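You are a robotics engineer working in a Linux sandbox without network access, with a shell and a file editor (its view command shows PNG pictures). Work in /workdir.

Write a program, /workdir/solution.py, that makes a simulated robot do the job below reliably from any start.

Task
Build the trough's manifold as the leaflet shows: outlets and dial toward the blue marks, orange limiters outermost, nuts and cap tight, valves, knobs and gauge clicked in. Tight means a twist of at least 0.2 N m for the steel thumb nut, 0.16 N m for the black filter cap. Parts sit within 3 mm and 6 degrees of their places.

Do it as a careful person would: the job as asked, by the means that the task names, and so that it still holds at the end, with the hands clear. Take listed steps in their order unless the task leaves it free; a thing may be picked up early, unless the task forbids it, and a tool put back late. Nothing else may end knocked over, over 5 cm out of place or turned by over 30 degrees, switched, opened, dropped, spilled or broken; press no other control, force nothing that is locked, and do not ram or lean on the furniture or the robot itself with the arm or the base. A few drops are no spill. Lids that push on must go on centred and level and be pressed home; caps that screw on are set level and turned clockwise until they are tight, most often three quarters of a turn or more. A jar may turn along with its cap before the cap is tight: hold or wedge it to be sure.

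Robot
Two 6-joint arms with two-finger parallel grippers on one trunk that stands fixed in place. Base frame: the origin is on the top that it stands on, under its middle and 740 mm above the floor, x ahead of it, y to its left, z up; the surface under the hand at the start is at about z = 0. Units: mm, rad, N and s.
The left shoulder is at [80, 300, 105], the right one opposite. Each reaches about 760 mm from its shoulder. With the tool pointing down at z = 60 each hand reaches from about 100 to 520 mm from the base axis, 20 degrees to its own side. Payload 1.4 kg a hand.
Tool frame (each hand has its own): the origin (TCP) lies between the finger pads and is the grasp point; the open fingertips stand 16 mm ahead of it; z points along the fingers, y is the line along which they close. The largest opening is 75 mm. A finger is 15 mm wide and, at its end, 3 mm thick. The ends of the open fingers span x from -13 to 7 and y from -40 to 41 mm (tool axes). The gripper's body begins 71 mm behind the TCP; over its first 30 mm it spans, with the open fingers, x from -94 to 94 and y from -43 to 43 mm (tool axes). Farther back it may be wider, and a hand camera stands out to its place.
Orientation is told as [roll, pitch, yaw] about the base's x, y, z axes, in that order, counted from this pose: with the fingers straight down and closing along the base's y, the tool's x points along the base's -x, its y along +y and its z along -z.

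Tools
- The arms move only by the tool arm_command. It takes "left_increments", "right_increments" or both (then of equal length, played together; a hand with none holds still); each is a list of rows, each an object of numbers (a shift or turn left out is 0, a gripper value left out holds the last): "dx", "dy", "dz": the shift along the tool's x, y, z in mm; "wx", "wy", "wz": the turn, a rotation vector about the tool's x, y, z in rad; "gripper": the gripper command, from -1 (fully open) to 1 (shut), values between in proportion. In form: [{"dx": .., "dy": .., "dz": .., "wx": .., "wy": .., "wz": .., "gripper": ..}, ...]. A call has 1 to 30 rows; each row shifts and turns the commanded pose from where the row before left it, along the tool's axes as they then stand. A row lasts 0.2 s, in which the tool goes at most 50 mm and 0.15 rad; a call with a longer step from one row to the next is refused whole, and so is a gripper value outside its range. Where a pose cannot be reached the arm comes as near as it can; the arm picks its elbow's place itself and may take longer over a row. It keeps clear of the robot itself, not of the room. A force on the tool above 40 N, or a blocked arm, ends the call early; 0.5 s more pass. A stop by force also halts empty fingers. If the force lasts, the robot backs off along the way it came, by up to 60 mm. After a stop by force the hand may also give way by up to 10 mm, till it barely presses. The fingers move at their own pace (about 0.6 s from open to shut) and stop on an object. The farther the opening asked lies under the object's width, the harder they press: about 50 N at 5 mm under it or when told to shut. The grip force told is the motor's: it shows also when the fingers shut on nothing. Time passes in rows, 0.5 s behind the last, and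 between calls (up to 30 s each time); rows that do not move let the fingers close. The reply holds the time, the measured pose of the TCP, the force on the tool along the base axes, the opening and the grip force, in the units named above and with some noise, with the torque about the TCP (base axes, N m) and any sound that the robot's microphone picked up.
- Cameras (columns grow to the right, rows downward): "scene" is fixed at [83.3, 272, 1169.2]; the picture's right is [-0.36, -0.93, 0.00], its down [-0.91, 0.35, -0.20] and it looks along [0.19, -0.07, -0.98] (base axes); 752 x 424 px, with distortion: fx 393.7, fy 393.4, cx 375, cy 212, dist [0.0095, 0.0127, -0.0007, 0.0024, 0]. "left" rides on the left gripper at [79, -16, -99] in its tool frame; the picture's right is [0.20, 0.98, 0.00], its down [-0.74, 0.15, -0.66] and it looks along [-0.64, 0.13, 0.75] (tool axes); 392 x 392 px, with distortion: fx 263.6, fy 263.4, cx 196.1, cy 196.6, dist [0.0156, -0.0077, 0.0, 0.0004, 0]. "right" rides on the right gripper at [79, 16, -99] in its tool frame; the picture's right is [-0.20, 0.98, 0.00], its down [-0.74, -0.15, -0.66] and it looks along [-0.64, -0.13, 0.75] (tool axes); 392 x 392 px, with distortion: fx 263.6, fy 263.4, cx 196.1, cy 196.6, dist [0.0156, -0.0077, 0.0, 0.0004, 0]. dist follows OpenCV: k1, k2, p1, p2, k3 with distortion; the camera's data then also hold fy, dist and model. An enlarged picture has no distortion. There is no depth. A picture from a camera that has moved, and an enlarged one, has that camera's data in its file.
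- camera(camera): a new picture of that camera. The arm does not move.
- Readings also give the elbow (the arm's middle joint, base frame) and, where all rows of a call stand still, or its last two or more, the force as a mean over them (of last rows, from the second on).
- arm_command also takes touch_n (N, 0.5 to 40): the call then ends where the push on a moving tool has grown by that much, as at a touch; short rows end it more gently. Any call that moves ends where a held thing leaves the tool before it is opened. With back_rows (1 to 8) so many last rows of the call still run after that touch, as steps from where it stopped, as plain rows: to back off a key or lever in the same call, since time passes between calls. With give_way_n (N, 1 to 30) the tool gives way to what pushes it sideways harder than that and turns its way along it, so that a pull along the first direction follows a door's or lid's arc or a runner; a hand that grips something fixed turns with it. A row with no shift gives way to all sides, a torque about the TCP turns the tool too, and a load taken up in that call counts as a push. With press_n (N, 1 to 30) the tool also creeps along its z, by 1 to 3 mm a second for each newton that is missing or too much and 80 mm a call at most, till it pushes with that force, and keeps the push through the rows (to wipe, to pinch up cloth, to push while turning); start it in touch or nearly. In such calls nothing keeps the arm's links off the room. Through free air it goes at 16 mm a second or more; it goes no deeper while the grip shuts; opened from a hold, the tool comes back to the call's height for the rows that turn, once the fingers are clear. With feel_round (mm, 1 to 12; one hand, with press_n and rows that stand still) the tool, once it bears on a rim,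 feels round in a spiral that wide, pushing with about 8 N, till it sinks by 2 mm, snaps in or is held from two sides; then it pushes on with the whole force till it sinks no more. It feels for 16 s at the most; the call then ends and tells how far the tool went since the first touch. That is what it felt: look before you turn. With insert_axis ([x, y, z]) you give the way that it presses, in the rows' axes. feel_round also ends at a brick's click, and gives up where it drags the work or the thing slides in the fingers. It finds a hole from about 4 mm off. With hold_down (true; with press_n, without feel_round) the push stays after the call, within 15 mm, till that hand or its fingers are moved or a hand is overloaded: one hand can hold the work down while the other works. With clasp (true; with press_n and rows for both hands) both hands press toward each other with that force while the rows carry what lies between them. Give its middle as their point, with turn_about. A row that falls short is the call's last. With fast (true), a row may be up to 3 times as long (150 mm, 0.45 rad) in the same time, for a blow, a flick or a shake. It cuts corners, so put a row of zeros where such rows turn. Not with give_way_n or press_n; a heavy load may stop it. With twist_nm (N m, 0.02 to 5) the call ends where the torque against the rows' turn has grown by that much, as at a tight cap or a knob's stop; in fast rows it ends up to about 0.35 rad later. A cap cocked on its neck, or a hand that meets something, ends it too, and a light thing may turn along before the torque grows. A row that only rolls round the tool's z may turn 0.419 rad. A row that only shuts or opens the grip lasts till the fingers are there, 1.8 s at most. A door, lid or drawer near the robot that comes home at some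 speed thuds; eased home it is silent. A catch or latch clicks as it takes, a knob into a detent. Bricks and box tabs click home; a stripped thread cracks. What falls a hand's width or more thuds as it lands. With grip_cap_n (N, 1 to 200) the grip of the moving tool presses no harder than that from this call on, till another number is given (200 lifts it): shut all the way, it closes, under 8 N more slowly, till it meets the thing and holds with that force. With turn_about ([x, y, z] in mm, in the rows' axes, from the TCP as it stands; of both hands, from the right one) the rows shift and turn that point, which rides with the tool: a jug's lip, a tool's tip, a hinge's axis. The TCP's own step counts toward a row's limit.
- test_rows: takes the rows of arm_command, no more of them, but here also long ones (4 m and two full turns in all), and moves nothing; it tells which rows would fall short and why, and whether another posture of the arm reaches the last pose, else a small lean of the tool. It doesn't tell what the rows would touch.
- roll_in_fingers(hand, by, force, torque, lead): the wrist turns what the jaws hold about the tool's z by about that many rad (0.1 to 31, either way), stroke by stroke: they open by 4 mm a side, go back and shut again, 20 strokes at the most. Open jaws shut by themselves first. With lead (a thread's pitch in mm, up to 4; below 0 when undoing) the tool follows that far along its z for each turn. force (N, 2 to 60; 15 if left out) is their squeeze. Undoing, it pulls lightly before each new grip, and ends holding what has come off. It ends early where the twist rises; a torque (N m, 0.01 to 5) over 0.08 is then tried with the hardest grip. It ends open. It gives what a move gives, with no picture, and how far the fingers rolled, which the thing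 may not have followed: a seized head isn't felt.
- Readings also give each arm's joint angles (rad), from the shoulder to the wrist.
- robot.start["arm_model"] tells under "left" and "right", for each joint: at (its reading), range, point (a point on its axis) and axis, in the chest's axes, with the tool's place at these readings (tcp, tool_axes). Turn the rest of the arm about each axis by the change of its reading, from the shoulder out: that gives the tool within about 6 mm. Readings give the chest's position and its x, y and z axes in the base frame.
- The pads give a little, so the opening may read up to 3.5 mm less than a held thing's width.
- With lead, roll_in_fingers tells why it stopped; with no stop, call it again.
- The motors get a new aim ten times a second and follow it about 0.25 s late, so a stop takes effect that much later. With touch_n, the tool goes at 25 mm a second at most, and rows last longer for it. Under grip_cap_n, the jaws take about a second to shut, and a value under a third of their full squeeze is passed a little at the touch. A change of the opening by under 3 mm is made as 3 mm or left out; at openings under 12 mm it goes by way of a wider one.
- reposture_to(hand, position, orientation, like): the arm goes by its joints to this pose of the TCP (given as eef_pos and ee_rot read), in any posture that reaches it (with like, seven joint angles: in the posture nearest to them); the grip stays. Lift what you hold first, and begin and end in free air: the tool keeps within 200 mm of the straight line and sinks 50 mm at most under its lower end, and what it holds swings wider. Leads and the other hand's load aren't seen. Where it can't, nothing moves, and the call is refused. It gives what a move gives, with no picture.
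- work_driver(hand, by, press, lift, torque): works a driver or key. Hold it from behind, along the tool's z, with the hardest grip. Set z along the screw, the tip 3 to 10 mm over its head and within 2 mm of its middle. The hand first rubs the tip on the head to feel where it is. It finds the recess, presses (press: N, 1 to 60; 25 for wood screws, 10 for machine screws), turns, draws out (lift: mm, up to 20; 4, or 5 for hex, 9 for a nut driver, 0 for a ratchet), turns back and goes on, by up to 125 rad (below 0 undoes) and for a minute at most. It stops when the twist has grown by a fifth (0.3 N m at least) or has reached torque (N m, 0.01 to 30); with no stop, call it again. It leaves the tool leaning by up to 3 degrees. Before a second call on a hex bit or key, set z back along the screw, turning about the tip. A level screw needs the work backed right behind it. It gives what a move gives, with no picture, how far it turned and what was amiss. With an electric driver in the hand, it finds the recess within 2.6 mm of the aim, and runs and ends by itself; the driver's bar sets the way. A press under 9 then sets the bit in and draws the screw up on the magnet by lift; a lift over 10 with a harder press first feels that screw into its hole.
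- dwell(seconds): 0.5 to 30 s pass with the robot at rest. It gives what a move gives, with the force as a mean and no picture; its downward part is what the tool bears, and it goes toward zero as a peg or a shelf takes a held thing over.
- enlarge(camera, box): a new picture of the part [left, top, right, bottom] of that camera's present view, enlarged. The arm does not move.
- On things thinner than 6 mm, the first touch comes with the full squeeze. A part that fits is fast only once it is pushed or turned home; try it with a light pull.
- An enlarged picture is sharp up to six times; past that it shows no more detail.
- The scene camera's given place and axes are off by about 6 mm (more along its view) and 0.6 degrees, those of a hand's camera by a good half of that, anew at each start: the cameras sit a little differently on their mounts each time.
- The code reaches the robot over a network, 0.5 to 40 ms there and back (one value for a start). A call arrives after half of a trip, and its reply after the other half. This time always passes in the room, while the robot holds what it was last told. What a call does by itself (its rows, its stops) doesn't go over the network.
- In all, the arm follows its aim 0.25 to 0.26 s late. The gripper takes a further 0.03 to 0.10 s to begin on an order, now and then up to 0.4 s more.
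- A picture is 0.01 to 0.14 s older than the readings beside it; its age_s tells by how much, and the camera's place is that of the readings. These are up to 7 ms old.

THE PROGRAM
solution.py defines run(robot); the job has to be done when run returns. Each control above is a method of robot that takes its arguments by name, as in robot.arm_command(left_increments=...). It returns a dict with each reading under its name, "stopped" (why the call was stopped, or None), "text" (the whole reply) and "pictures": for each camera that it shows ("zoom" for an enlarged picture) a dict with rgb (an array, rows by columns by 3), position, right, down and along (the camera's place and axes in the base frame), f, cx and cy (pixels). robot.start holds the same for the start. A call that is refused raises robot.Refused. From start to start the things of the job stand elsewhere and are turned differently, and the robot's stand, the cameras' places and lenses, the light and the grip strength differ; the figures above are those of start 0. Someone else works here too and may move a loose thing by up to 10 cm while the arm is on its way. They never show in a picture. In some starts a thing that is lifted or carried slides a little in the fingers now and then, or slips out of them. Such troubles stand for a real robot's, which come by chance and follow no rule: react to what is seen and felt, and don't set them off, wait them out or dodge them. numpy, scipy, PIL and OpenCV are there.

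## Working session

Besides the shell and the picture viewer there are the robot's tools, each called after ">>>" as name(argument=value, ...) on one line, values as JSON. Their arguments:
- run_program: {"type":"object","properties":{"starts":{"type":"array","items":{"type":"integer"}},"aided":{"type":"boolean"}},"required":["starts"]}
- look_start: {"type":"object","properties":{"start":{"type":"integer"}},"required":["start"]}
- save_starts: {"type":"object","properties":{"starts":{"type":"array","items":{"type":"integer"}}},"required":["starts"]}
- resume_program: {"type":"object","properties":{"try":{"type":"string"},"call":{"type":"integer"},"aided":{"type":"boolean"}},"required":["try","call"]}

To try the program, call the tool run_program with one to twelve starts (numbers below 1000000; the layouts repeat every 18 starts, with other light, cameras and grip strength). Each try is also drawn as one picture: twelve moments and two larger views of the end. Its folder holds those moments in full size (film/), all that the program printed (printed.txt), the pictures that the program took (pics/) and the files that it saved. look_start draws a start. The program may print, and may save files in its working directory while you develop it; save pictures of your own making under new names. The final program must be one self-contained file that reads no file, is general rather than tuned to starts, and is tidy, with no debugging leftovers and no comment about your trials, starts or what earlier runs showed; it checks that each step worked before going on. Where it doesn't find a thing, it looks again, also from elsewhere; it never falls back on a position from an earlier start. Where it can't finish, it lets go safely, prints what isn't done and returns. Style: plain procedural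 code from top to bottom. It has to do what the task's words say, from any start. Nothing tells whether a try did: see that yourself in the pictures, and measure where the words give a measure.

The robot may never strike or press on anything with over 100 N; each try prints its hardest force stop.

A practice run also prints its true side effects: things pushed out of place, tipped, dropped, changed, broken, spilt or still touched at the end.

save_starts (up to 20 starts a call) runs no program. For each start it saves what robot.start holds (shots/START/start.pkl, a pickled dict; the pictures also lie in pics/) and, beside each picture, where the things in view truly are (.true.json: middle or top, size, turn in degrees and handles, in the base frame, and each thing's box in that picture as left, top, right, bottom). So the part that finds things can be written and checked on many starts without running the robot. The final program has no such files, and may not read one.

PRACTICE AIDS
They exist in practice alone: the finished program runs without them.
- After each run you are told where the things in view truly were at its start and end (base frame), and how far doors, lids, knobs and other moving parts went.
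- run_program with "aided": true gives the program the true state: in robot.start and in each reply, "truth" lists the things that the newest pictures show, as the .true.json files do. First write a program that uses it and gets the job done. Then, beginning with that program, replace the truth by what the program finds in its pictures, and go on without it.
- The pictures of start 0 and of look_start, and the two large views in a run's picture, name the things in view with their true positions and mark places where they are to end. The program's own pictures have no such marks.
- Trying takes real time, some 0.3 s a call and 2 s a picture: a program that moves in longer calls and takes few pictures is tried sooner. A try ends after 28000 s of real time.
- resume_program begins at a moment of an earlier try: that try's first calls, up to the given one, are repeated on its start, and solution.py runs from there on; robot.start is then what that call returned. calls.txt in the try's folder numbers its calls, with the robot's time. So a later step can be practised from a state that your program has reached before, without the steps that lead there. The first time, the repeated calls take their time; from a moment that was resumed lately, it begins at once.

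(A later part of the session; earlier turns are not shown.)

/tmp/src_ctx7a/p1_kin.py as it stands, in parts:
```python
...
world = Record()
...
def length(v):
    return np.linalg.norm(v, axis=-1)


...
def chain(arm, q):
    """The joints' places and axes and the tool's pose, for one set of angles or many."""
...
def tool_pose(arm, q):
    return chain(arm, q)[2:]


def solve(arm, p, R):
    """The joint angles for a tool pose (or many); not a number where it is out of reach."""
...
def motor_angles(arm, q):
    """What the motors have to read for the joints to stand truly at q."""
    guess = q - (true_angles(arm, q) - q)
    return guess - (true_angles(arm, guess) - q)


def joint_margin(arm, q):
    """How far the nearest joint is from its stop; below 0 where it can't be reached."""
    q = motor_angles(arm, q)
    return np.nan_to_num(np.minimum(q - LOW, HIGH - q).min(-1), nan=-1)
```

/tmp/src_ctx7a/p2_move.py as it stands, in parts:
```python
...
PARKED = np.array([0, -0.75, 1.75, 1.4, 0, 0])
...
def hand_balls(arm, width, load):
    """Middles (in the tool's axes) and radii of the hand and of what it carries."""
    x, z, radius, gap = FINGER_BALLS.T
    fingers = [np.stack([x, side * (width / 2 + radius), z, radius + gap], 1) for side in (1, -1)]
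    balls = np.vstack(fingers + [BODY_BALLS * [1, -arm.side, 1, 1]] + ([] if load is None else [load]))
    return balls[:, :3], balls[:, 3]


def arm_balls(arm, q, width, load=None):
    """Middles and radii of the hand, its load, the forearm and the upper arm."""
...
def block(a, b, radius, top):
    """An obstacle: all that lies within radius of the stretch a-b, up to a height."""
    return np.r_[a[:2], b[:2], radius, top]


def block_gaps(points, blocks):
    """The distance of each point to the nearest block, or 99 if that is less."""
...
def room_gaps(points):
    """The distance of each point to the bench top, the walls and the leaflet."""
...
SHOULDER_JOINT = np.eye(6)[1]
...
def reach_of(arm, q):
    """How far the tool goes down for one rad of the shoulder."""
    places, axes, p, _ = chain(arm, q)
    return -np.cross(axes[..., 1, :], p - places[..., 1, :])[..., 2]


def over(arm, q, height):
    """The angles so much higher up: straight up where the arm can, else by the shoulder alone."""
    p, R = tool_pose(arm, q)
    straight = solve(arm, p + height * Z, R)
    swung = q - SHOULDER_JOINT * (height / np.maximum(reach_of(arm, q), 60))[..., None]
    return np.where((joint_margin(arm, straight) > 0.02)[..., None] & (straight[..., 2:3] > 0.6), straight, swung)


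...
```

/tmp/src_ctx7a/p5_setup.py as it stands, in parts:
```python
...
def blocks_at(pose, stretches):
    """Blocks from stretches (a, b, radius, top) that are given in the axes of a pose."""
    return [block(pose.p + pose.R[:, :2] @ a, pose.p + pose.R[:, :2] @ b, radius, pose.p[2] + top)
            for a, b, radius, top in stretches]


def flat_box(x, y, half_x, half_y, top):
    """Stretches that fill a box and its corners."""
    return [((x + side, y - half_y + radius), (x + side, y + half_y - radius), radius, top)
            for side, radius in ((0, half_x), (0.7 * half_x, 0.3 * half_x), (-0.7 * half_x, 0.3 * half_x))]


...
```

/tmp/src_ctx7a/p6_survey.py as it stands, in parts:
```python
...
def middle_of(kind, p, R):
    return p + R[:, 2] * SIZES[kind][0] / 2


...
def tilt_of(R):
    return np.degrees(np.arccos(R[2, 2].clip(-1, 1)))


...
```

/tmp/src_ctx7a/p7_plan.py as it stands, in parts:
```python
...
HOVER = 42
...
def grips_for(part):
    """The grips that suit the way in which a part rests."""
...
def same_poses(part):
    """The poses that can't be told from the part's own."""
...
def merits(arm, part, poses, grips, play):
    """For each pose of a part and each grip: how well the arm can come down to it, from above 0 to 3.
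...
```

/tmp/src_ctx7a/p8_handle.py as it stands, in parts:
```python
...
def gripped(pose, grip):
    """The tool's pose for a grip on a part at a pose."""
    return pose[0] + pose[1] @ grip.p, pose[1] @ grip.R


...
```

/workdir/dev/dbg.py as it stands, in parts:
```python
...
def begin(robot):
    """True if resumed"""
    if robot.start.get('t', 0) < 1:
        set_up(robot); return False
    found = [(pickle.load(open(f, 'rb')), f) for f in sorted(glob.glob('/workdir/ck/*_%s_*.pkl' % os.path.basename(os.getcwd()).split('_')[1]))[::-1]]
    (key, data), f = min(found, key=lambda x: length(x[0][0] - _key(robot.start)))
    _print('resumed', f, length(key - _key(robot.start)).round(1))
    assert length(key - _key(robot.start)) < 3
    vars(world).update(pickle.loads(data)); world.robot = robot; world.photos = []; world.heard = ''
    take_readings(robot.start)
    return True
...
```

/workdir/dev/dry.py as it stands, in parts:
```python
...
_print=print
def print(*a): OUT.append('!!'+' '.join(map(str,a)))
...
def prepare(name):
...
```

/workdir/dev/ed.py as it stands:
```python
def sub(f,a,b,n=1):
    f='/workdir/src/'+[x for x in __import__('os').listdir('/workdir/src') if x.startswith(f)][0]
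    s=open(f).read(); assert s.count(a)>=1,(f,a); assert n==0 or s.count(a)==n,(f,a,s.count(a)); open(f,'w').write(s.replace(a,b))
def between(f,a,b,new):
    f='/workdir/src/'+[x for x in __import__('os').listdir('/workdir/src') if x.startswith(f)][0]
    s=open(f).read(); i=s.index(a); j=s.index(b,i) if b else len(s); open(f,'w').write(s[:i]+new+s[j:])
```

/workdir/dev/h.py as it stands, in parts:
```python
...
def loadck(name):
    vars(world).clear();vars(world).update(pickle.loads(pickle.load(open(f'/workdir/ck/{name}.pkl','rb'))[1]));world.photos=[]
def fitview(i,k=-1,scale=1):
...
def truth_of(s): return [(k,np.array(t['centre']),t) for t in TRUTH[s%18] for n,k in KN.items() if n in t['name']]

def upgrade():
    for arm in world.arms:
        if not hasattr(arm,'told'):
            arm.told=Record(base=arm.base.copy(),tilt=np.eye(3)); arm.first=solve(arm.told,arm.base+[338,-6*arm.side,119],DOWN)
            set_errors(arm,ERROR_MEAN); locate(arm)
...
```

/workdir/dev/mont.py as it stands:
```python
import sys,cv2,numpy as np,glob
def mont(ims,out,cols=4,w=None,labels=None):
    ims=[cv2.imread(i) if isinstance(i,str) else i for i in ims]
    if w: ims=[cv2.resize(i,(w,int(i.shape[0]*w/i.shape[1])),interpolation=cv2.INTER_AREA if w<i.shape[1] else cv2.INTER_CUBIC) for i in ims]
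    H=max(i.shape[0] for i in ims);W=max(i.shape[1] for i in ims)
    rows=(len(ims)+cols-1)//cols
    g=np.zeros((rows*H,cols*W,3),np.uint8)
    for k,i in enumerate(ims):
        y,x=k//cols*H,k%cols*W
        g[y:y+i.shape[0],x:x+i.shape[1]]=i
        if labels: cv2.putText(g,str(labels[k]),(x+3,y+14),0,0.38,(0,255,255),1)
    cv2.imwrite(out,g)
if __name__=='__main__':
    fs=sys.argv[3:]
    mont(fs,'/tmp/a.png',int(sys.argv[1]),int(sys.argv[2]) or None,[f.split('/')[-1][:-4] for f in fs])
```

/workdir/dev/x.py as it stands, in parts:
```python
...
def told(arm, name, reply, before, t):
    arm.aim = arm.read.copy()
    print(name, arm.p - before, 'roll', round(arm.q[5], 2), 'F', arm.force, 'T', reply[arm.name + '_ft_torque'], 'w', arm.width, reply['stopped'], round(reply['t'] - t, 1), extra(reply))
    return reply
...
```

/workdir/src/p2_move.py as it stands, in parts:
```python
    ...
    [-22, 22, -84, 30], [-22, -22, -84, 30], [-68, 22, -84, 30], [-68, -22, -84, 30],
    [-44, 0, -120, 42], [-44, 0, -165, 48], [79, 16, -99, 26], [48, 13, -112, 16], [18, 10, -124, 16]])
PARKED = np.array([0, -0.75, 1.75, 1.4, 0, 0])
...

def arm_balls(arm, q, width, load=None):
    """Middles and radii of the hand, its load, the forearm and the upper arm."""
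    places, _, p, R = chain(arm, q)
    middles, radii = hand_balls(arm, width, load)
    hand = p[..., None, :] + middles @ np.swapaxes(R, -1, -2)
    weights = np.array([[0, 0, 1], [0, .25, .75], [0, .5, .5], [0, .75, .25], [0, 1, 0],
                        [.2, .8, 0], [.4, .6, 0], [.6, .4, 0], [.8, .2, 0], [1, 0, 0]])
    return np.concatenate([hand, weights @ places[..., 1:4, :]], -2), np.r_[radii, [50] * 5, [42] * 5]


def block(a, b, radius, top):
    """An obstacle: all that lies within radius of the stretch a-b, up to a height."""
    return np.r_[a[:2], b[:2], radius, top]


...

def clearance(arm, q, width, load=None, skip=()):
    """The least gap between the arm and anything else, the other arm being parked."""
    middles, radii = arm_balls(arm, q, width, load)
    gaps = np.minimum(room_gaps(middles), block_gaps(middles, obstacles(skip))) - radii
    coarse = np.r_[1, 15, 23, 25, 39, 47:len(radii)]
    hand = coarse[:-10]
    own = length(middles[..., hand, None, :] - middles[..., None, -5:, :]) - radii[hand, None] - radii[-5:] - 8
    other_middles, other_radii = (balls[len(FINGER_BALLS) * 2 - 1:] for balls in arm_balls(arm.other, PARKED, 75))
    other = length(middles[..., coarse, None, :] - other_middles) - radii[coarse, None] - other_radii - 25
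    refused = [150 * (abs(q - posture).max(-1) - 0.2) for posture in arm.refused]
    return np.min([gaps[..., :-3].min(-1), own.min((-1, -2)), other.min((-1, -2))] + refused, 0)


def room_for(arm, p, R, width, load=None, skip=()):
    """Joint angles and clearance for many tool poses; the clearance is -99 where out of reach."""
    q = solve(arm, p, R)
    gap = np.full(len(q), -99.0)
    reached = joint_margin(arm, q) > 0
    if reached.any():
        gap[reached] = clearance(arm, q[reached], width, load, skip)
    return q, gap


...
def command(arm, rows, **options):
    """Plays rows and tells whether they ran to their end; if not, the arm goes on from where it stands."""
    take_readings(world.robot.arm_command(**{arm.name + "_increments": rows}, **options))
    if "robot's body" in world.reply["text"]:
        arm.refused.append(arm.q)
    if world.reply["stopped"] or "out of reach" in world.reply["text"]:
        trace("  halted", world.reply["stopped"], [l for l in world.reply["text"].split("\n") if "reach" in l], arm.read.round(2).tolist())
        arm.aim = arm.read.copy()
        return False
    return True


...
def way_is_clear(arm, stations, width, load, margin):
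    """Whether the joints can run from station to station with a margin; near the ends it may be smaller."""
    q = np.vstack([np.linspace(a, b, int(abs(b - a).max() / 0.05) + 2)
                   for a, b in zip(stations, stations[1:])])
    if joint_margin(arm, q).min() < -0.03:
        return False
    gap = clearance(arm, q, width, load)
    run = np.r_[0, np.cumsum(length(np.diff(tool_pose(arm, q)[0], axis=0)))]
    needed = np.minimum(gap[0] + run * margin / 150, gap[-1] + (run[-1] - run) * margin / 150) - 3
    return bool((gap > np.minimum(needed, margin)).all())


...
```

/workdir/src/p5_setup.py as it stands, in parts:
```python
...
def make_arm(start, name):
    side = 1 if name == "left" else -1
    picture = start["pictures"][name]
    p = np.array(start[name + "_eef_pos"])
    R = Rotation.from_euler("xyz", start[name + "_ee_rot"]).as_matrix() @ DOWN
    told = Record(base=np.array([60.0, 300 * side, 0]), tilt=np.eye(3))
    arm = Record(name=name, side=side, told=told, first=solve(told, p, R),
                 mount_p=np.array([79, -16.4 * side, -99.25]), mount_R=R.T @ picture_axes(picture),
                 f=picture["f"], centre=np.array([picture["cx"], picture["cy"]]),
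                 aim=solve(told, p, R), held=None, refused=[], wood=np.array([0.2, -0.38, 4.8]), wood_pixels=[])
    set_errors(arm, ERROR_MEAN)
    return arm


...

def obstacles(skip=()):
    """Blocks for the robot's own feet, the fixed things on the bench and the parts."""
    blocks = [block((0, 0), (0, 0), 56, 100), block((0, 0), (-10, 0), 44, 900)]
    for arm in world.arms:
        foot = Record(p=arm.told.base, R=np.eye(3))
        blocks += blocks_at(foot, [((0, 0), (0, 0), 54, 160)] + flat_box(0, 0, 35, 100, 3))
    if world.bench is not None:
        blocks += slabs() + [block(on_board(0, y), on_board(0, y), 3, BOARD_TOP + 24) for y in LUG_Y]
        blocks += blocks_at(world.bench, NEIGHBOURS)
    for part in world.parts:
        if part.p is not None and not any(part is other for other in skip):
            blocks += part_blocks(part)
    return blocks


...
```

```bash
cd /workdir; cat dev/ed.py dev/tr.py; python - <<'EOF'
import sys; sys.path.insert(0,'dev')
from ed import *
sub('p2','''[-44, 0, -120, 42], [-44, 0, -165, 48], [79, 16, -99, 26], [48, 13, -112, 16], [18, 10, -124, 16]])''','''[-44, 0, -120, 40], [-44, 0, -165, 44], [81, 17, -106, 26], [48, 13, -114, 16], [18, 10, -124, 16]])
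COARSE = np.r_[0, 2, 9, 15, 21, 23, 24, 26, 33, 39, 45, 47:55]''')
between('p2','def arm_balls','def block(','''def arm_balls(arm, q, width, load=None):
    """Middles and radii of the hand, its load, the wrist, the forearm and the upper arm."""
    places, axes, p, R = chain(arm, q)
    middles, radii = hand_balls(arm, width, load)
    hand = p[..., None, :] + middles @ np.swapaxes(R, -1, -2)
    wrist = places[..., 4:5, :] - 48 * axes[..., 4:5, :]
    weights = np.array([[0, 0, 1], [0, .25, .75], [0, .5, .5], [0, .75, .25], [0, 1, 0],
                        [.2, .8, 0], [.4, .6, 0], [.6, .4, 0], [.8, .2, 0], [1, 0, 0]])
    links = weights @ places[..., 1:4, :]
    return np.concatenate([hand, wrist, links], -2), np.r_[radii, 44, [50] * 5, 42, 42, 44, 50, 54]


''')
between('p2','def clearance','def room_for','''def own_gap(arm, q, width):
    """How far the arm keeps from where the robot, going by its motors, would stop it to protect itself."""
    middles, radii = arm_balls(arm.told, motor_angles(arm, q), width)
    other_middles, other_radii = arm_balls(arm.other.told, PARKED, 75)
    some = np.r_[COARSE, -11:0]
    middles, radii, other_middles, other_radii = middles[..., some, :], radii[some], other_middles[some], other_radii[some]
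    hand, hand_radii = middles[..., :-11, :], radii[:-11]
    feet = np.minimum(block_gaps(hand, foot_blocks(arm)) - 7, block_gaps(hand, foot_blocks(arm.other)) - 28) - hand_radii
    own = length(hand[..., None, :] - middles[..., None, -5:, :]) - hand_radii[:, None] - radii[-5:] - 3
    other = length(middles[..., :-5, None, :] - other_middles) - radii[:-5, None] - other_radii - 45
    refused = [150 * (abs(q - posture).max(-1) - 0.2) for posture in arm.refused]
    return np.min([feet.min(-1), own.min((-1, -2)), other.min((-1, -2))] + refused, 0)


def clearance(arm, q, width, load=None, skip=()):
    """The least gap between the arm and anything else, the other arm being parked."""
    middles, radii = arm_balls(arm, q, width, load)
    gaps = np.minimum(room_gaps(middles), block_gaps(middles, obstacles(skip))) - radii
    return np.minimum(gaps[..., :-4].min(-1), own_gap(arm, q, width))


''')
sub('p2','''    if joint_margin(arm, q).min() < -0.03:
        return False''','''    margins = joint_margin(arm, q)
    if margins.min() < min(margins[0], 0) - 0.03:
        return False''')
sub('p2','''    if "robot's body" in world.reply["text"]:''','''    if "would meet" in world.reply["text"]:''')
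sub('p5','told = Record(base=np.array([60.0, 300 * side, 0]), tilt=np.eye(3))','told = Record(side=side, base=np.array([60.0, 300 * side, 0]), tilt=np.eye(3))')
sub('p5','''def obstacles(skip=()):''','''def foot_blocks(arm):
    return blocks_at(Record(p=arm.told.base, R=np.eye(3)), flat_box(0, 0, 35, 103, 62))


def obstacles(skip=()):''')
sub('p5','''        foot = Record(p=arm.told.base, R=np.eye(3))
        blocks += blocks_at(foot, [((0, 0), (0, 0), 54, 160)] + flat_box(0, 0, 35, 100, 3))
''','''        blocks += foot_blocks(arm) + [block(arm.told.base, arm.told.base, 46, 150)]
''')
EOF
sed -i 's/^def upgrade():/def _side():\n    for arm in world.arms:\n        if hasattr(arm,"told"): arm.told.side=arm.side\ndef upgrade():/; s/world.moves=d\[.moves.\];/&_side();/; s/\[1\]));world.photos=\[\]/&;_side()/' dev/h.py
sed -i 's/^    take_readings(robot.start)$/    for arm in world.arms: arm.told.side = arm.side\n&/' dev/dbg.py
(time python dev/dry.py 033_start{18,19,23,24,28,29}_00pipe > /tmp/d1.txt 2>&1 &  python dev/dry.py 033_start{30,32,34,35,43,56}_00pipe > /tmp/d2.txt 2>&1; wait) 2>&1 | grep real; cat /tmp/d1.txt /tmp/d2.txt
```

```text
def sub(f,a,b,n=1):
    f='/workdir/src/'+[x for x in __import__('os').listdir('/workdir/src') if x.startswith(f)][0]
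    s=open(f).read(); assert s.count(a)>=1,(f,a); assert n==0 or s.count(a)==n,(f,a,s.count(a)); open(f,'w').write(s.replace(a,b))
def between(f,a,b,new):
    f='/workdir/src/'+[x for x in __import__('os').listdir('/workdir/src') if x.startswith(f)][0]
    s=open(f).read(); i=s.index(a); j=s.index(b,i) if b else len(s); open(f,'w').write(s[:i]+new+s[j:])
"""compact trace: tr.py run [from-step [to-step]]"""
import sys,re
L=open(f'/workdir/runs/{sys.argv[1]}/trace.txt').read().split('\n')
a=int(sys.argv[2]) if len(sys.argv)>2 else 0;b=int(sys.argv[3]) if len(sys.argv)>3 else (a if len(sys.argv)>2 else 99)
step=-1;out=[]
for l in L:
    m=re.match(r'=== CHECKPOINT (\d+)(\w+) t (\S+)',l)
    if m: step=int(m[1])
    if not a<=step<=b: continue
    if m: out.append(f'\n== {m[1]}{m[2]} {m[3]}');continue
    idx=re.findall(r'#(\d+)',l);l=re.sub(r'#\d+','',l).strip();l=re.sub(r'\[ +','[',re.sub(r' +',' ',l)).replace(' ]',']')
    n=[float(x) for x in re.findall(r'-?\d+\.?\d*',l)];i='#'+idx[-1] if idx else ''
    w=l.split(' ')[0]
    if w=='settled': out.append('~')
    elif w=='twist': out.append('' if min(n[:2])<12 else f'T{n[0]:.0f}/{n[1]:.0f}')
    elif w=='held': out.append('h' if max(map(abs,n[:3]))<1.2 and n[6]>.6 else f'{i}h{n[:3]}{max(map(abs,n[3:6])):.0f},{n[6]}'.replace(' ',''))
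    elif w=='site': out.append('s' if max(map(abs,n[:3]))<1.5 and n[6]>.6 and n[7]>45 else f'{i}s{n[:3]}{n[6]},{n[7]:.0f}'.replace(' ',''))
    elif w=='gripped': out.append(f'g{n[0]}')
    elif l: out.append(i+l+';')
print(' '.join(o for o in out if o))
real	1m34.802s
033_start18_00pipe 6 pip:l2.7/12>12 nut:l3.0/27>50 scl25 nut:l3.0/32>45 scl25 fil:l3.0/0>0 cap:l2.8/0>0 scl31 lim:l3.0/0>0 lim:l3.0/0>0 lim:r3.0/0>0 + lim:l3.0/0>0 lim:l2.1/10>10 val:l3.0/21>70 val:l2.3/15>75 val:l1.9/20>70 !!Setback: no valve can be taken to its place (rep) FAILED valve
033_start19_00pipe 7 pip:l3.0/0>0 nut:l3.0/17>60 scl27 nut:l3.0/42>35 scl25 fil:l3.0/0>0 cap:l1.6/30>30 scl31 lim:l2.9/0>0 lim:l2.9/0>0 lim:l2.1/10>10 lim:l3.0/0>0 val:l3.0/45>45 val:r3.0/25>65 val:l2.6/36>55 val:l2.6/12>70 kno:l2.9/0>0 kno:l1.6/30>30 kno:l1.6/30>30 kno:r2.2/10>10 + kno:l3.0/0>0 gau:l2.9/21>70 gl1.31 gl0.79
033_start23_00pipe 23 pip:l2.0/0>0 nut:l3.0/37>40 scl25 nut:l2.4/22>55 scl25 fil:l2.0/20>20 cap:l3.0/0>0 scl31 lim:r3.0/0>0 + lim:l3.0/0>0 lim:l3.0/0>0 lim:r1.6/30>30 lim:r1.3/38>38 val:r3.0/25>65 val:r2.1/23>75 val:l2.1/18>75 val:r3.0/15>15 + val:l3.0/25>65 kno:l3.0/0>0 kno:l3.0/0>0 kno:l3.0/0>0 kno:l2.7/0>0 gau:l2.8/16>75 gl-0.98 gl-1.46
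033_start24_00pipe 29 pip:l2.7/12>12 nut:l3.0/27>50 scl19 nut:l3.0/12>65 scr16 fil:l3.0/0>0 cap:l3.0/0>0 scl31 lim:l3.0/0>0 lim:r2.8/0>0 lim:r2.8/0>0 lim:r2.5/10>10 val:r3.0/40>50 val:r2.7/29>60 val:r3.0/0>0 + val:l3.0/20>70 val:r2.9/10>10 + val:l3.0/20>70 kno:l3.0/0>0 kno:l3.0/0>0 kno:r2.7/0>0 kno:r2.9/0>0 gau:l2.8/31>60 gl-0.8 gl-0.77
033_start28_00pipe 2 pip:l2.7/12>12 nut:l3.0/22>23 + nut:l3.0/27>50 scl27 !!Setback: no nut can be taken to its place (rep) FAILED nut
033_start29_00pipe 26 pip:r2.8/0>0 nut:l3.0/23>55 scr28 nut:l2.8/37>37 + nut:r2.8/17>60 scr21 fil:l1.3/38>38 cap:l2.8/0>0 scr31 lim:r3.0/0>0 lim:r3.0/0>0 lim:r2.5/0>0 lim:r3.0/0>0 val:r3.0/15>75 val:r3.0/45>45 val:r2.1/18>75 val:r2.3/1>0 + val:r3.0/30>60 kno:r3.0/0>0 kno:r3.0/0>0 kno:r3.0/0>0 kno:r2.3/10>10 gau:l3.0/12>80 gr-1.92
Traceback (most recent call last):
  File "/workdir/dev/dry.py", line 59, in <module>
    try: persist(do_step,step)
         ~~~~~~~^^^^^^^^^^^^^^
  File "/workdir/src/p9_job.py", line 340, in persist
    return action(*arguments)
  File "/workdir/src/p9_job.py", line 294, in do_step
    set_pipe_on(step) if step.kind == "pipe" else set_on(step)
                                                  ~~~~~~^^^^^^
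  File "/workdir/src/p9_job.py", line 50, in set_on
    move = fetch(loose_parts(step.kind, step.colour), goals)
  File "/workdir/src/p8_handle.py", line 181, in fetch
    found = [part for part in parts if part.p is not None or search(part)]
                                                             ~~~~~~^^^^^^
  File "/workdir/dev/dry.py", line 37, in search
    note_rest(part,*part.was); return True
                    ^^^^^^^^
AttributeError: 'types.SimpleNamespace' object has no attribute 'was'
```

```bash
cd /workdir; cat > dev/why.py <<'EOF'
import sys; _a=sys.argv[1:]; sys.argv=sys.argv[:1]; __name__='x'; exec(open('/workdir/dev/dry.py').read())
def parts_of(arm,q,width,load=None,skip=()):
    middles, radii = arm_balls(arm, q, width, load)
    rg=(room_gaps(middles)-radii)[:-4]; bg=(block_gaps(middles, obstacles(skip)) - radii)[:-4]
    return f'room {rg.min():.0f}@{rg.argmin()} blk {bg.min():.0f}@{bg.argmin()} {middles[bg.argmin()].round()} own {own_gap(arm,q,width):.0f} marg {joint_margin(arm,q):.2f}'
def why(part,n=6):
    _print(part.kind,part.p,part.R[:,2])
    for arm in world.arms:
        poses=same_poses(part); rows=[]
        for g in grips_for(part):
            for p,R in zip(poses.p,poses.R):
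                q=solve(arm,*gripped((p,R),g))
                if joint_margin(arm,q)>0.0:
                    qs=np.linspace(q,over(arm,q,HOVER),3); c=clearance(arm,qs,g.width+16,skip=[part])
                    rows.append((c.min(),qs[c.argmin()],g,round(tilt_of(-R@g.R))))
        rows.sort(key=lambda r:-r[0]); _print(arm.name,len(rows))
        for c,q,g,t in rows[:n]: _print('  ',round(c,1),q,'w',g.width,'lean',t,parts_of(arm,q,g.width+16,skip=[part]))
if _a:
    prepare(_a[0]); v=np.array([float(_a[1]),float(_a[2]),0])
    why(min([p for p in world.parts if p.p is not None],key=lambda p:length(p.p-v)))
EOF
python dev/why.py 033_start18_12valve 162 -280; python dev/why.py 033_start28_02nut 293 882; python dev/why.py 033_start56_00pipe 110 201; python - <<'EOF'
exec(open('/workdir/dev/h.py').read())
loadck('033_start28_02nut'); print(world.bench.p, tool_pose(world.arms[0],PARKED))
EOF
```

```text
valve [ 145.43 -290.96   12.55] [ 0.77  0.63 -0.03]
left 41
   -18.7 [-1.18  0.79  1.37  0.33  0.6  -1.93] w 24 lean 46 room 23@23 blk 15@23 [ 234. -190.   36.] own -19 marg 0.01
   -19.7 [-1.18  0.89  1.09  0.71  0.57 -1.94] w 24 lean 38 room 38@23 blk 27@23 [ 231. -186.   51.] own -20 marg 0.00
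   -20.0 [-1.17  0.9   1.13  0.63  0.66 -1.94] w 24 lean 43 room 28@23 blk 19@23 [ 233. -188.   41.] own -20 marg 0.00
   -20.6 [-1.19  1.15  0.52  1.22  0.54 -1.93] w 24 lean 32 room 44@2 blk 40@0 [ 142. -272.   52.] own -21 marg 0.01
   -20.9 [-1.17  1.09  0.68  1.09  0.63 -1.93] w 24 lean 37 room 43@23 blk 32@23 [ 232. -187.   56.] own -21 marg 0.01
   -21.2 [-1.16  1.06  0.79  0.98  0.71 -1.93] w 24 lean 42 room 33@23 blk 23@23 [ 232. -188.   46.] own -21 marg 0.01
right 186
   0.1 [-0.35 -0.26  2.39  1.31 -0.13  0.51] w 37 lean 18 room 47@2 blk 27@24 [ 134. -292.   54.] own 0 marg 0.23
   -1.5 [-0.33 -0.31  2.4   1.31 -0.11  0.54] w 37 lean 16 room 47@2 blk 27@24 [ 134. -292.   53.] own -1 marg 0.24
   -2.3 [-0.37 -0.14  2.5   1.12 -0.14  0.49] w 37 lean 21 room 5@2 blk -2@47 [ 202. -387.   52.] own 7 marg 0.43
   -3.1 [-0.3  -0.36  2.42  1.3  -0.09  0.57] w 37 lean 13 room 47@2 blk 26@39 [ 142. -309.  101.] own -3 marg 0.25
   -5.0 [-0.28 -0.37  2.49  1.2  -0.07  0.6 ] w 37 lean 10 room 26@2 blk 25@42 [ 143. -313.   96.] own -5 marg 0.35
   -5.7 [ 0.3   0.35  2.25  1.28 -0.05 -0.51] w 24 lean 41 room -6@47 blk 8@23 [ 234. -186.   28.] own -2 marg 0.26
nut [279.38 895.29   7.35] [ 0.78 -0.58  0.22]
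left 7
   -2.9 [1.3  0.93 1.13 0.24 0.41 0.08] w 33 lean 53 room -3@54 blk 49@58 [183. 761. 201.] own 27 marg 0.75
   -5.3 [1.29 0.96 0.97 0.43 0.4  0.1 ] w 33 lean 51 room -5@23 blk 49@58 [187. 771. 229.] own 27 marg 0.58
   -9.7 [1.29 1.01 0.83 0.56 0.39 0.12] w 33 lean 48 room -10@23 blk 49@58 [191. 780. 237.] own 27 marg 0.45
   -16.8 [1.29 1.16 0.58 0.75 0.38 0.15] w 33 lean 43 room -17@23 blk 49@58 [198. 796. 228.] own 27 marg 0.20
   -21.4 [ 1.3   0.86  1.36 -0.06  0.42  0.03] w 33 lean 60 room -21@54 blk 49@58 [174. 738. 176.] own 27 marg 0.98
   -27.9 [ 1.31  0.85  1.43 -0.17  0.42  0.01] w 33 lean 63 room -28@54 blk 49@58 [171. 731. 167.] own 27 marg 1.04
right 0
valve [116.26 185.43  11.87] [-0.35  0.94  0.01]
left 182
   -5.7 [-1.44 -0.01  2.26  1.33 -0.24 -0.34] w 24 lean 29 room 39@26 blk -5@24 [ 89. 203.  45.] own -6 marg 0.20
   -6.5 [-1.41  0.07  2.22  1.37 -0.22 -0.33] w 24 lean 32 room 39@26 blk -6@24 [ 89. 203.  45.] own -7 marg 0.17
   -7.4 [-1.39  0.16  2.18  1.4  -0.21 -0.33] w 24 lean 36 room 39@26 blk -6@24 [ 89. 203.  46.] own -7 marg 0.13
   -7.6 [-1.29  0.12  2.19  1.38 -0.11 -0.15] w 24 lean 32 room 42@26 blk -6@24 [ 88. 202.  49.] own -8 marg 0.15
   -8.1 [-1.37  0.24  2.15  1.43 -0.19 -0.33] w 24 lean 40 room 38@26 blk -6@24 [ 88. 203.  46.] own -8 marg 0.10
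   -8.3 [-1.28  0.2   2.16  1.41 -0.1  -0.15] w 24 lean 37 room 42@26 blk -6@24 [ 87. 202.  50.] own -8 marg 0.12
right 75
   -41.1 [ 1.33  0.77  1.28  0.71 -0.61 -0.36] w 24 lean 40 room -3@24 blk -7@5 [ 91. 205.  30.] own -41 marg 0.86
   -42.8 [ 1.38  0.67  1.42  0.57 -0.45 -0.37] w 24 lean 37 room 0@24 blk -11@11 [ 90. 205.  47.] own -43 marg 0.99
   -44.1 [ 1.44  0.59  1.55  0.44 -0.29 -0.4 ] w 24 lean 35 room 4@0 blk -12@14 [ 82. 202.  58.] own -44 marg 1.12
   -44.9 [ 1.5   0.53  1.66  0.32 -0.12 -0.44] w 24 lean 37 room 0@0 blk -9@5 [ 84. 202.  19.] own -45 marg 1.06
   -45.2 [ 1.56  0.47  1.72  0.25  0.05 -0.49] w 24 lean 40 room 18@0 blk -18@59 [ 75.  15. 271.] own -45 marg 1.00
   -45.6 [ 1.58  0.55  1.65  0.32  0.1  -0.47] w 24 lean 36 room -3@0 blk -20@60 [ 69. -26. 283.] own -46 marg 0.98
[336.44 360.45   0.  ] (array([196.01, 303.  , 275.98]), array([[-0.72,  0.  ,  0.69],
       [-0.  ,  1.  , -0.  ],
       [-0.69, -0.  , -0.72]]))
```

```bash
cd /workdir; ls ck | grep -E "_00(pipe|end)" | tr '\n' ' '; python dev/tr.py 033_start28 -1 2 | cut -c1-2500; python - <<'EOF'
exec(open('/workdir/dev/h.py').read())
for s in range(18):
    print(s,[(k[:3],c[:2].round().astype(int).tolist(),round(min(length(c[:2]-[60,300]),length(c[:2]-[60,-300])))) for k,c,t in truth_of(s) if not 150<min(length(c[:2]-[60,300]),length(c[:2]-[60,-300]))<560])
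EOF
```

```text
030_start0_00pipe.pkl 030_start7_00pipe.pkl 032_start12_00end.pkl 032_start13_00end.pkl 032_start14_00end.pkl 032_start15_00end.pkl 032_start16_00end.pkl 032_start1_00end.pkl 032_start2_00end.pkl 032_start3_00end.pkl 032_start4_00end.pkl 032_start6_00end.pkl 032_start8_00end.pkl 032_start9_00end.pkl 033_start18_00pipe.pkl 033_start19_00pipe.pkl 033_start23_00pipe.pkl 033_start24_00pipe.pkl 033_start28_00pipe.pkl 033_start29_00pipe.pkl 033_start30_00pipe.pkl 033_start32_00pipe.pkl 033_start34_00pipe.pkl 033_start35_00pipe.pkl 033_start43_00pipe.pkl 033_start56_00pipe.pkl part limiter green [261.5 -113.5 0.] 1 181; part knob blue [221.7 236.9 0.] 0 175; part knob blue [349.4 -97.5 0.] 0 116; part gauge black [165.2 355.2 11.8] 91 80; part limiter green [310.8 94.2 0.] 1 70; part knob blue [319.1 -27.3 0.] 0 62; part valve grey [203.4 -57.4 12.] 90 43; part valve grey [65.3 84.8 12.] 90 43; part valve grey [237.1 24.9 12.] 90 42; part knob blue [154.3 142.3 0.] 0 42; part limiter orange [76.8 0.6 0.] 1 40; part valve grey [504.2 178.9 12.] 90 28; part limiter orange [552.9 -0.4 0.] 1 27; part cap black [303.1 661.5 0.] 0 26; part filter grey [186.2 522.9 0.] 0 25; part nut grey [382. 711.7 7.6] 78 24; part nut grey [279.4 895.3 7.3] 77 7; missing pipe brass; #143board [336.4 360.5 12.] [1000. 2.4 0.] 0.8636814099520694; #132pipe [0.37, 0.55, 0.4, 0.32, 0.35, 0.3] [462.3 449.4 -0.]; 
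== 00pipe 244.4 pipe left 2.7 [462.3 449.4 -0.] 0 0 12 12 244.4; #191see pipe [-0.9 -0.9 0.5] 0.74 0.81 118; ~ down [1. 1.2 0.6]; g24.8 h h #194s[0.7,-0.5,0.7]0.83,26 !! Setback: the board is not where it had been @ 264.3 pic 195; h ~ #199board [338. 360.4 12.] [1000. -0.1 0.] 0.8064581226469717; #211pipe [0.39, 0.52, 0.39, 0.3, 0.35, 0.35] [465. 450. 0.]; pipe left 2.5 [465. 450. 0.] 0 0 12 12 346.7; #212see pipe [-2.3 0.1 0.4] 0.76 0.78 119; ~ down [-0.4 -1.6 -0.5]; g24.1 h h #215s[-1.3,-0.4,0.6]0.83,29 ~ h #217s[0.2,-0.3,0.3]0.88,35 ~ entry [6.2 6.]; depth [23.8 23.6]; #218s[-1.6,-0.1,-1.2]0.77,33 #219lug [-2.2 0.7 1.9] 0.67 39; #220s[-1.3,-0.6,0.6]0.88,45 #221lug [-0.9 -0.2 0.1] 0.83 82; 
== 01nut 394.9 nut left 3.0 [382. 711.7 7.6] 78 77 22 23 394.9; #222see nut [-0.4 -0.6 -1.8] 0.78 0.73 106; ~ ~ down [-0.3 -0.5 0.3]; g23.8 h h ~ #229found nut [123.8 602.1 7.4] 77 [(77, 6), (77, 6)]; nut left 3.0 [123.8 602.1 7.4] 77 0 27 50 435.2; #230see nut [0.1 -3.3 0.4] 0.81 0.68 116; ~ down [-0.2 -1.2 1.3]; g23.2 #231h[2.2,-1.5,1.6]28,0.85 h #233s[-3.3,-0.2,0.1]0.77,66 ~ h s ~ entry [6.]; depth [10.4]; screw nut left 26; #236s[-3.1,-2.1,2.3]0.73,100 #237see nut [0.7 1.6 -3.6] 0.77 0.83 136; stands [0.2 0.4 -0.6] 10.9 0.1 0.1; ~ down [1.1 -0.1 2.1]; ~ idle [0.5 0.5 2.2]; g23.8 idle [0.3 0.8 1.6]; g23.8 idle [0.3 0.9 2.2]; g23.5 idle [-0.5 1.1 1.8]; g23.5 idle [-0.5 0.7 1.]; g23.5 idle [-0.3 0.5 0.2]; g23.5 idle [-1. 1. 0.6]; g23.4 idle [-0.4 1.5 0.9]; g23.5 ~ idle [0.6 0.6 0.5]; g23.9 idle [0.1 1.4 1.4]; g23.9 idle [0. 0.5 1.8]; g23.9 idle [-0.7 1.3 0.7]; g23.8 idle [-0.2 1.2 0.5]; g23.7 T23/18 T40/51 T23/28 #238s[-4.3,-1.1,2.4]0.88,81 #239see nut [1.2 0.4 -2.] 0.8 0.85 127; stands [0.2 0.2 0.2] 5.0 0.4 -0.2; 
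== 02nut 687.9 !! Setback: no nut can be taken to its place @ 687.9 pic 240; !! Setback: no nut can be taken to its place @ 690.0 pic 240; !! Setback: no nut can be taken to its place @ 692.0 pic 240; !! Setback: no nut can be taken to its place @ 694.0 pic 240; !! Setback: no nut can be taken to its place @ 696.0 pic 240; !! Setback: no nut can be taken to its place @ 698.1 pic 240; !! Setback: no nut can be taken to its place @ 700.1 pic 240; !! Setback: no nut can be taken to its place @ 702.1 pic 240; !! Setback: no nut can be taken to its place @ 704.2 pic 240; !! Setback: no nut can be taken to its place @ 706.2 pic 240; !! NOT DONE 16 nut @ 706.2 pic 240;
0 [('lim', [152, -199], 137), ('val', [162, -280], 104), ('kno', [596, -27], 602)]
1 [('lim', [157, 320], 99), ('lim', [121, 200], 117), ('cap', [536, 608], 567), ('kno', [56, -161], 139)]
2 [('lim', [577, -82], 561), ('nut', [200, 263], 145), ('nut', [579, 515], 562), ('val', [110, 201], 111)]
3 [('val', [584, -69], 573)]
4 [('lim', [140, -195], 132), ('kno', [591, -22], 599), ('val', [167, 216], 136)]
5 [('lim', [598, -35], 600), ('lim', [593, -97], 570)]
6 [('lim', [170, -317], 111), ('cap', [142, 216], 117)]
7 [('lim', [59, -168], 132), ('val', [131, -197], 125)]
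8 [('val', [661, -171], 615)]
9 [('lim', [91, -182], 122), ('val', [607, -85], 588)]
10 [('gau', [182, 380], 146)]
11 []
12 []
13 [('nut', [199, 327], 142), ('kno', [159, -198], 142)]
14 [('lim', [641, 81], 621), ('gau', [277, 833], 575)]
15 [('fil', [573, 640], 615), ('kno', [172, 249], 123), ('kno', [573, -5], 592)]
16 [('val', [154, -310], 95), ('kno', [87, -155], 147)]
17 [('lim', [134, -254], 87), ('val', [624, -349], 566), ('val', [623, -424], 576)]
```

```bash
cd /workdir; python - <<'EOF'
import sys; sys.path.insert(0,'dev')
from ed import *
between('p2','def over(','def poise','''def over(arm, q, height):
    """The angles so much higher up: straight up where the arm can, else by the shoulder alone."""
    p, R = tool_pose(arm, q)
    straight = solve(arm, p + height * Z, R)
    swung = q - SHOULDER_JOINT * (height / np.maximum(reach_of(arm, q), 60))[..., None]
    can = (joint_margin(arm, straight) > 0.02) & (straight[..., 2] > 0.6)
    can &= own_gap(arm, np.where(can[..., None], straight, q), 45) > 4
    return np.where(can[..., None], straight, swung)


''')
EOF
cat > dev/hard.py <<'EOF'
import sys; _a=sys.argv[1:]; sys.argv=sys.argv[:1]; exec(open('/workdir/dev/why.py').read().replace('_a=sys.argv[1:]','_b=_a;_a=[]'))
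ST={0:'033_start18_00pipe',1:'033_start19_00pipe',2:'033_start56_00pipe',3:'032_start3_00end',4:'032_start4_00end',5:'033_start23_00pipe',6:'033_start24_00pipe',7:'033_start43_00pipe',8:'032_start8_00end',9:'032_start9_00end',10:'033_start28_00pipe',11:'033_start29_00pipe',12:'032_start12_00end',13:'032_start13_00end',14:'033_start32_00pipe',15:'032_start15_00end',16:'033_start34_00pipe',17:'033_start35_00pipe'}
import os
def prepared(s):
    f=f'/workdir/ck/L{s}.pkl'
    if not os.path.exists(f):
        prepare(ST[s]); pickle.dump((0,pickle.dumps({k:v for k,v in vars(world).items() if k!='photos'})),open(f,'wb'))
    loadck(f'L{s}')
if _b==['run']:
  for s in range(18):
    prepared(s); out=[]
    for part in world.parts:
        if part.p is None: out.append('missing '+part.kind); continue
        m=[merits(arm,part,same_poses(part),grips_for(part),16) for arm in world.arms]
        if max(x.max() for x in m)<1.5: out.append(f'{part.kind}{middle_of(part.kind,part.p,part.R)[:2].round()} {m[0].max():.1f}/{m[1].max():.1f} n={(m[0]>0).sum()}/{(m[1]>0).sum()}')
    _print(s,*out,sep=' | ')
EOF
time python dev/hard.py run
```

```text
0 | valve[ 160. -279.] 0.0/1.1 n=0/2
1
2 | valve[110. 203.] 0.0/0.0 n=0/0
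3
4 | knob[593. -24.] 1.5/1.5 n=12/14
5 | limiter[600. -35.] 1.2/1.5 n=10/24
6
7
8
9
10 | limiter[77.  1.] 1.5/1.2 n=12/7 | nut[292. 886.] 0.0/0.0 n=0/0
11 | filter[69. 26.] 1.5/1.4 n=24/11
12
13 | knob[638. -58.] 0.0/1.2 n=0/8
14 | limiter[642.  82.] 1.5/0.0 n=5/0
15 | filter[573. 643.] 1.5/0.0 n=23/0
16 | knob[ 630. -480.] 0.0/1.5 n=0/16 | valve[ 154. -310.] 0.0/0.0 n=0/0
17 | nut[444. 218.] 0.0/0.0 n=0/0
real	1m3.916s
user	1m34.923s
sys	0m1.060s
```

```bash
cd /workdir; python dev/why.py L2 110 203 | head -8; python dev/why.py L16 154 -310; python dev/why.py L17 444 218; python dev/tr.py 033_start35 -1 1 | cut -c1-3000
```

```text
valve [116.26 185.43  11.87] [-0.35  0.94  0.01]
left 182
   -5.6 [-1.44  0.08  2.35  1.15 -0.24 -0.34] w 24 lean 29 room -3@26 blk -5@24 [ 89. 203.   3.] own -6 marg 0.39
   -6.5 [-1.41  0.17  2.31  1.18 -0.22 -0.34] w 24 lean 32 room -3@26 blk -6@24 [ 89. 203.   3.] own -6 marg 0.35
   -7.3 [-1.39  0.26  2.26  1.22 -0.21 -0.33] w 24 lean 36 room -3@26 blk -6@24 [ 89. 203.   4.] own -7 marg 0.31
   -7.5 [-1.29  0.22  2.27  1.2  -0.11 -0.15] w 24 lean 32 room 0@26 blk -6@24 [ 88. 202.   7.] own -7 marg 0.33
   -8.1 [-1.37  0.34  2.22  1.26 -0.19 -0.33] w 24 lean 40 room -4@26 blk -6@24 [ 88. 203.   4.] own -8 marg 0.27
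   -8.2 [-1.28  0.31  2.23  1.24 -0.1  -0.15] w 24 lean 37 room -0@26 blk -6@24 [ 87. 202.   8.] own -8 marg 0.29
valve [ 159.48 -292.55   11.83] [-0.32 -0.95  0.01]
left 5
   -85.7 [-1.73  1.39  0.66  0.61 -1.21  2.07] w 37 lean 73 room -64@47 blk -70@49 [  54. -299.   20.] own -86 marg 0.00
   -86.2 [-1.43  1.04  0.76  0.71  0.15  0.48] w 24 lean 37 room 0@24 blk -23@50 [ 113. -297.  123.] own -86 marg 0.38
   -101.8 [-1.47  0.94  1.    0.5  -0.01  0.54] w 24 lean 40 room -3@24 blk -40@50 [  95. -291.  113.] own -102 marg 0.62
   -102.0 [-1.49  1.04  0.77  0.7  -0.06  0.52] w 24 lean 36 room -3@24 blk -44@50 [  92. -301.  113.] own -102 marg 0.38
   -112.8 [-1.68  1.21  0.63  0.67 -1.19 -0.96] w 37 lean 73 room -35@54 blk -69@48 [  66. -304.   83.] own -113 marg 0.25
right 198
   0.7 [ 0.43 -0.08  2.49  1.12  0.13 -0.82] w 24 lean 23 room 1@26 blk 24@0 [ 131. -310.   14.] own 2 marg 0.35
   0.3 [ 0.49 -0.    2.47  1.13  0.17 -0.75] w 24 lean 27 room 0@26 blk 24@0 [ 131. -310.   15.] own 5 marg 0.34
   0.0 [ 0.54  0.08  2.45  1.14  0.2  -0.7 ] w 24 lean 32 room 0@26 blk 24@0 [ 131. -310.   15.] own 9 marg 0.33
   -0.3 [ 0.58  0.17  2.43  1.16  0.24 -0.65] w 24 lean 37 room -0@26 blk 24@0 [ 131. -310.   16.] own 11 marg 0.31
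   -0.9 [-0.46 -0.19  2.49  1.21  0.06  1.45] w 24 lean 21 room -1@0 blk 23@29 [ 131. -316.   24.] own 2 marg 0.26
   -0.9 [ 0.05 -0.15  2.46  1.18 -0.12 -1.21] w 24 lean 21 room -1@26 blk 24@0 [ 131. -309.   16.] own 5 marg 0.29
nut [428.78 224.54   7.27] [ 0.9  -0.38  0.23]
left 133
   0.4 [-0.27  0.35  1.86  0.71  0.08  1.69] w 33 lean 13 room 0@24 blk 0@24 [423. 233.   2.] own 27 marg 0.36
   0.3 [-0.3   0.35  1.87  0.7   0.02  1.67] w 33 lean 13 room 1@24 blk 0@24 [423. 233.   2.] own 27 marg 0.38
   0.2 [-0.25  0.36  1.85  0.73  0.13  1.72] w 33 lean 14 room 0@24 blk 0@27 [420. 234.  10.] own 27 marg 0.34
   0.1 [-0.32  0.36  1.88  0.68 -0.03  1.65] w 33 lean 13 room 0@26 blk 0@24 [423. 233.   2.] own 27 marg 0.41
   0.0 [-0.23  0.36  1.84  0.74  0.17  1.74] w 33 lean 15 room 0@24 blk 0@27 [420. 234.  10.] own 27 marg 0.32
   0.0 [-0.34  0.36  1.89  0.67 -0.08  1.62] w 33 lean 14 room 0@26 blk 0@24 [423. 233.   3.] own 27 marg 0.43
right 7
   -2.1 [ 0.94  1.18  0.57  0.64  0.01 -0.32] w 33 lean 43 room -2@0 blk -1@2 [422. 235.   7.] own 27 marg 0.19
   -9.6 [ 0.94  1.04  0.88  0.38 -0.03 -0.32] w 33 lean 48 room -2@0 blk -10@54 [369.  97.  28.] own 27 marg 0.51
   -16.1 [ 0.93  1.    1.    0.27 -0.04 -0.32] w 33 lean 51 room -4@54 blk -16@54 [370.  95.  22.] own 27 marg 0.62
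   -22.6 [ 0.93  0.96  1.09  0.16 -0.06 -0.32] w 33 lean 53 room -11@54 blk -23@54 [371.  94.  15.] own 27 marg 0.72
   -30.2 [ 0.91  0.9   1.31 -0.11 -0.12 -0.32] w 33 lean 60 room -29@54 blk -30@54 [375.  93.  -3.] own 27 marg 0.93
   -35.5 [ 0.9   0.89  1.37 -0.21 -0.14 -0.32] w 33 lean 63 room -36@54 blk -29@54 [377.  93. -10.] own 27 marg 0.99
part knob blue [518.7 -499.7 0.] 1 116; part knob blue [465.3 -251.2 0.] 0 73; part limiter orange [546.9 -387.6 0.] 2 70; part limiter green [411.5 -187.9 0.] 1 67; part gauge black [448.9 326.2 11.7] 91 65; part valve grey [473.7 -366.8 12.] 90 55; part cap black [189.9 169.8 0.] 0 52; part nut grey [428.8 224.5 7.3] 77 45; part knob blue [297.2 -312.6 0.] 1 42; part knob blue [153.6 -457.5 0.] 0 41; part valve grey [234.3 -197.9 11.9] 90 37; part nut grey [284.6 282.3 7.3] 77 32; part filter grey [336.3 307.6 0.] 0 27; part limiter green [560.3 -271.2 0.] 1 26; part valve grey [607.2 -419.8 11.7] 89 24; part valve grey [607. -354.4 11.7] 89 23; part limiter orange [133.8 -255.1 0.] 1 20; missing pipe brass; #99board [335.5 -42.2 12.] [1000. 4. 0.] 0.7790731173237432; #126pipe [0.35, 0.49, 0.38, 0.29, 0.3, 0.27] [483.1 -18.4 0.]; 
== 00pipe 249.6 pipe left 2.5 [483.1 -18.4 0.] 0 0 24 24 249.6; #169see pipe [-0.6 1.2 0.8] 0.78 0.83 141; ~ down [0.4 0.9 1.8]; g24.8 #170h[-1.0,1.2,0.6]12,0.78 h #172s[1.2,1.1,1.4]0.88,35 ~ h #174s[0.1,0.2,0.2]0.0,0 ~ ~ entry [2.5 5.9]; stir; entry [9.2 20.3]; depth [14.2 23.6]; #175h[-4.1,-0.2,2.4]79,0.76 #176s[-0.3,-0.1,-0.5]0.0,0 ~ h #178s[-0.5,0.1,-0.0]0.74,14 ~ entry [6.2 13.1]; depth [18.2 23.4]; halted None ["left hand out of reach, approached as far as the arm can: row 1 (row 1: the arm can't take that pose from this posture; short by 0.0 mm and 0.052 rad)"] [-0.87, 0.56, 1.34, 1.1, -0.22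, -0.85]; #179s[0.9,1.6,-0.4]0.79,41 #180lug [-2.2 -0.7 3.2] 0.82 42; #181s[0.7,1.5,0.6]0.93,87 #182lug [-0.7 -1.4 0.2] 0.75 97; 
== 01nut 314.0 nut left 2.5 [284.6 282.3 7.3] 77 0 37 40 314.0; halted None ['left hand out of reach, approached as far as the arm can: row 2 (row 2: joint 4 at its end (1 is at the shoulder); short by 21.0 mm and 0.035 rad)'] [-1.06, 0.88, 0.4, 1.54, -0.15, -1.79]; !! Setback: the left arm fell short @ 315.1 pic 183; nut left 2.4 [284.6 282.3 7.3] 77 0 27 50 317.1; !! Setback: no free way for the left arm @ 317.1 pic 183; nut left 2.5 [284.6 282.3 7.3] 77 0 22 55 319.4; !! Setback: no free way for the left arm @ 319.4 pic 183; nut left 2.2 [284.6 282.3 7.3] 77 0 27 50 321.7; !! Setback: no free way for the left arm @ 321.7 pic 183; nut left 2.2 [284.6 282.3 7.3] 77 0 12 65 324.1; !! Setback: no free way for the left arm @ 324.1 pic 183; nut left 2.1 [284.6 282.3 7.3] 77 0 32 45 326.4; !! Setback: no free way for the left arm @ 326.4 pic 183; nut left 2.4 [284.6 282.3 7.3] 77 0 37 40 328.7; !! Setback: no free way for the left arm @ 328.7 pic 183; nut left 2.1 [284.6 282.3 7.3] 77 0 12 65 331.0; !! Setback: no free way for the left arm @ 331.0 pic 183; nut left 1.9 [284.6 282.3 7.3] 77 0 32 45 333.3; !! Setback: no free way for the left arm @ 333.3 pic 183; nut left 2.3 [284.6 282.3 7.3] 77 0 12 65 335.6; !! Setback: no free way for the left arm @ 335.6 pic 183; !! NOT DONE 17 nut @ 335.6 pic 183; !! Setback: no free way for the left arm @ 337.9 pic 183; !! Setback: no free way for the left arm @ 342.0 pic 183; !! Setback: no free way for the left arm @ 346.1 pic 183; !! Setback: no free way for the left arm @ 350.2 pic 183; !! Setback: no free way for the left arm @ 354.4 pic 183; !! Setback: no free way for the left arm @ 358.5 pic 183; !! Setback: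 no free way for the left arm @ 362.6 pic 183; !! Setback: no free way for the left arm @ 366.8 pic 183; !! Setback: no free way for the left arm @ 370.9 pic 183; !! Setback: no free way for the left arm @ 375.0 pic 183; !! not clear @ 375.0 pic 183;
```

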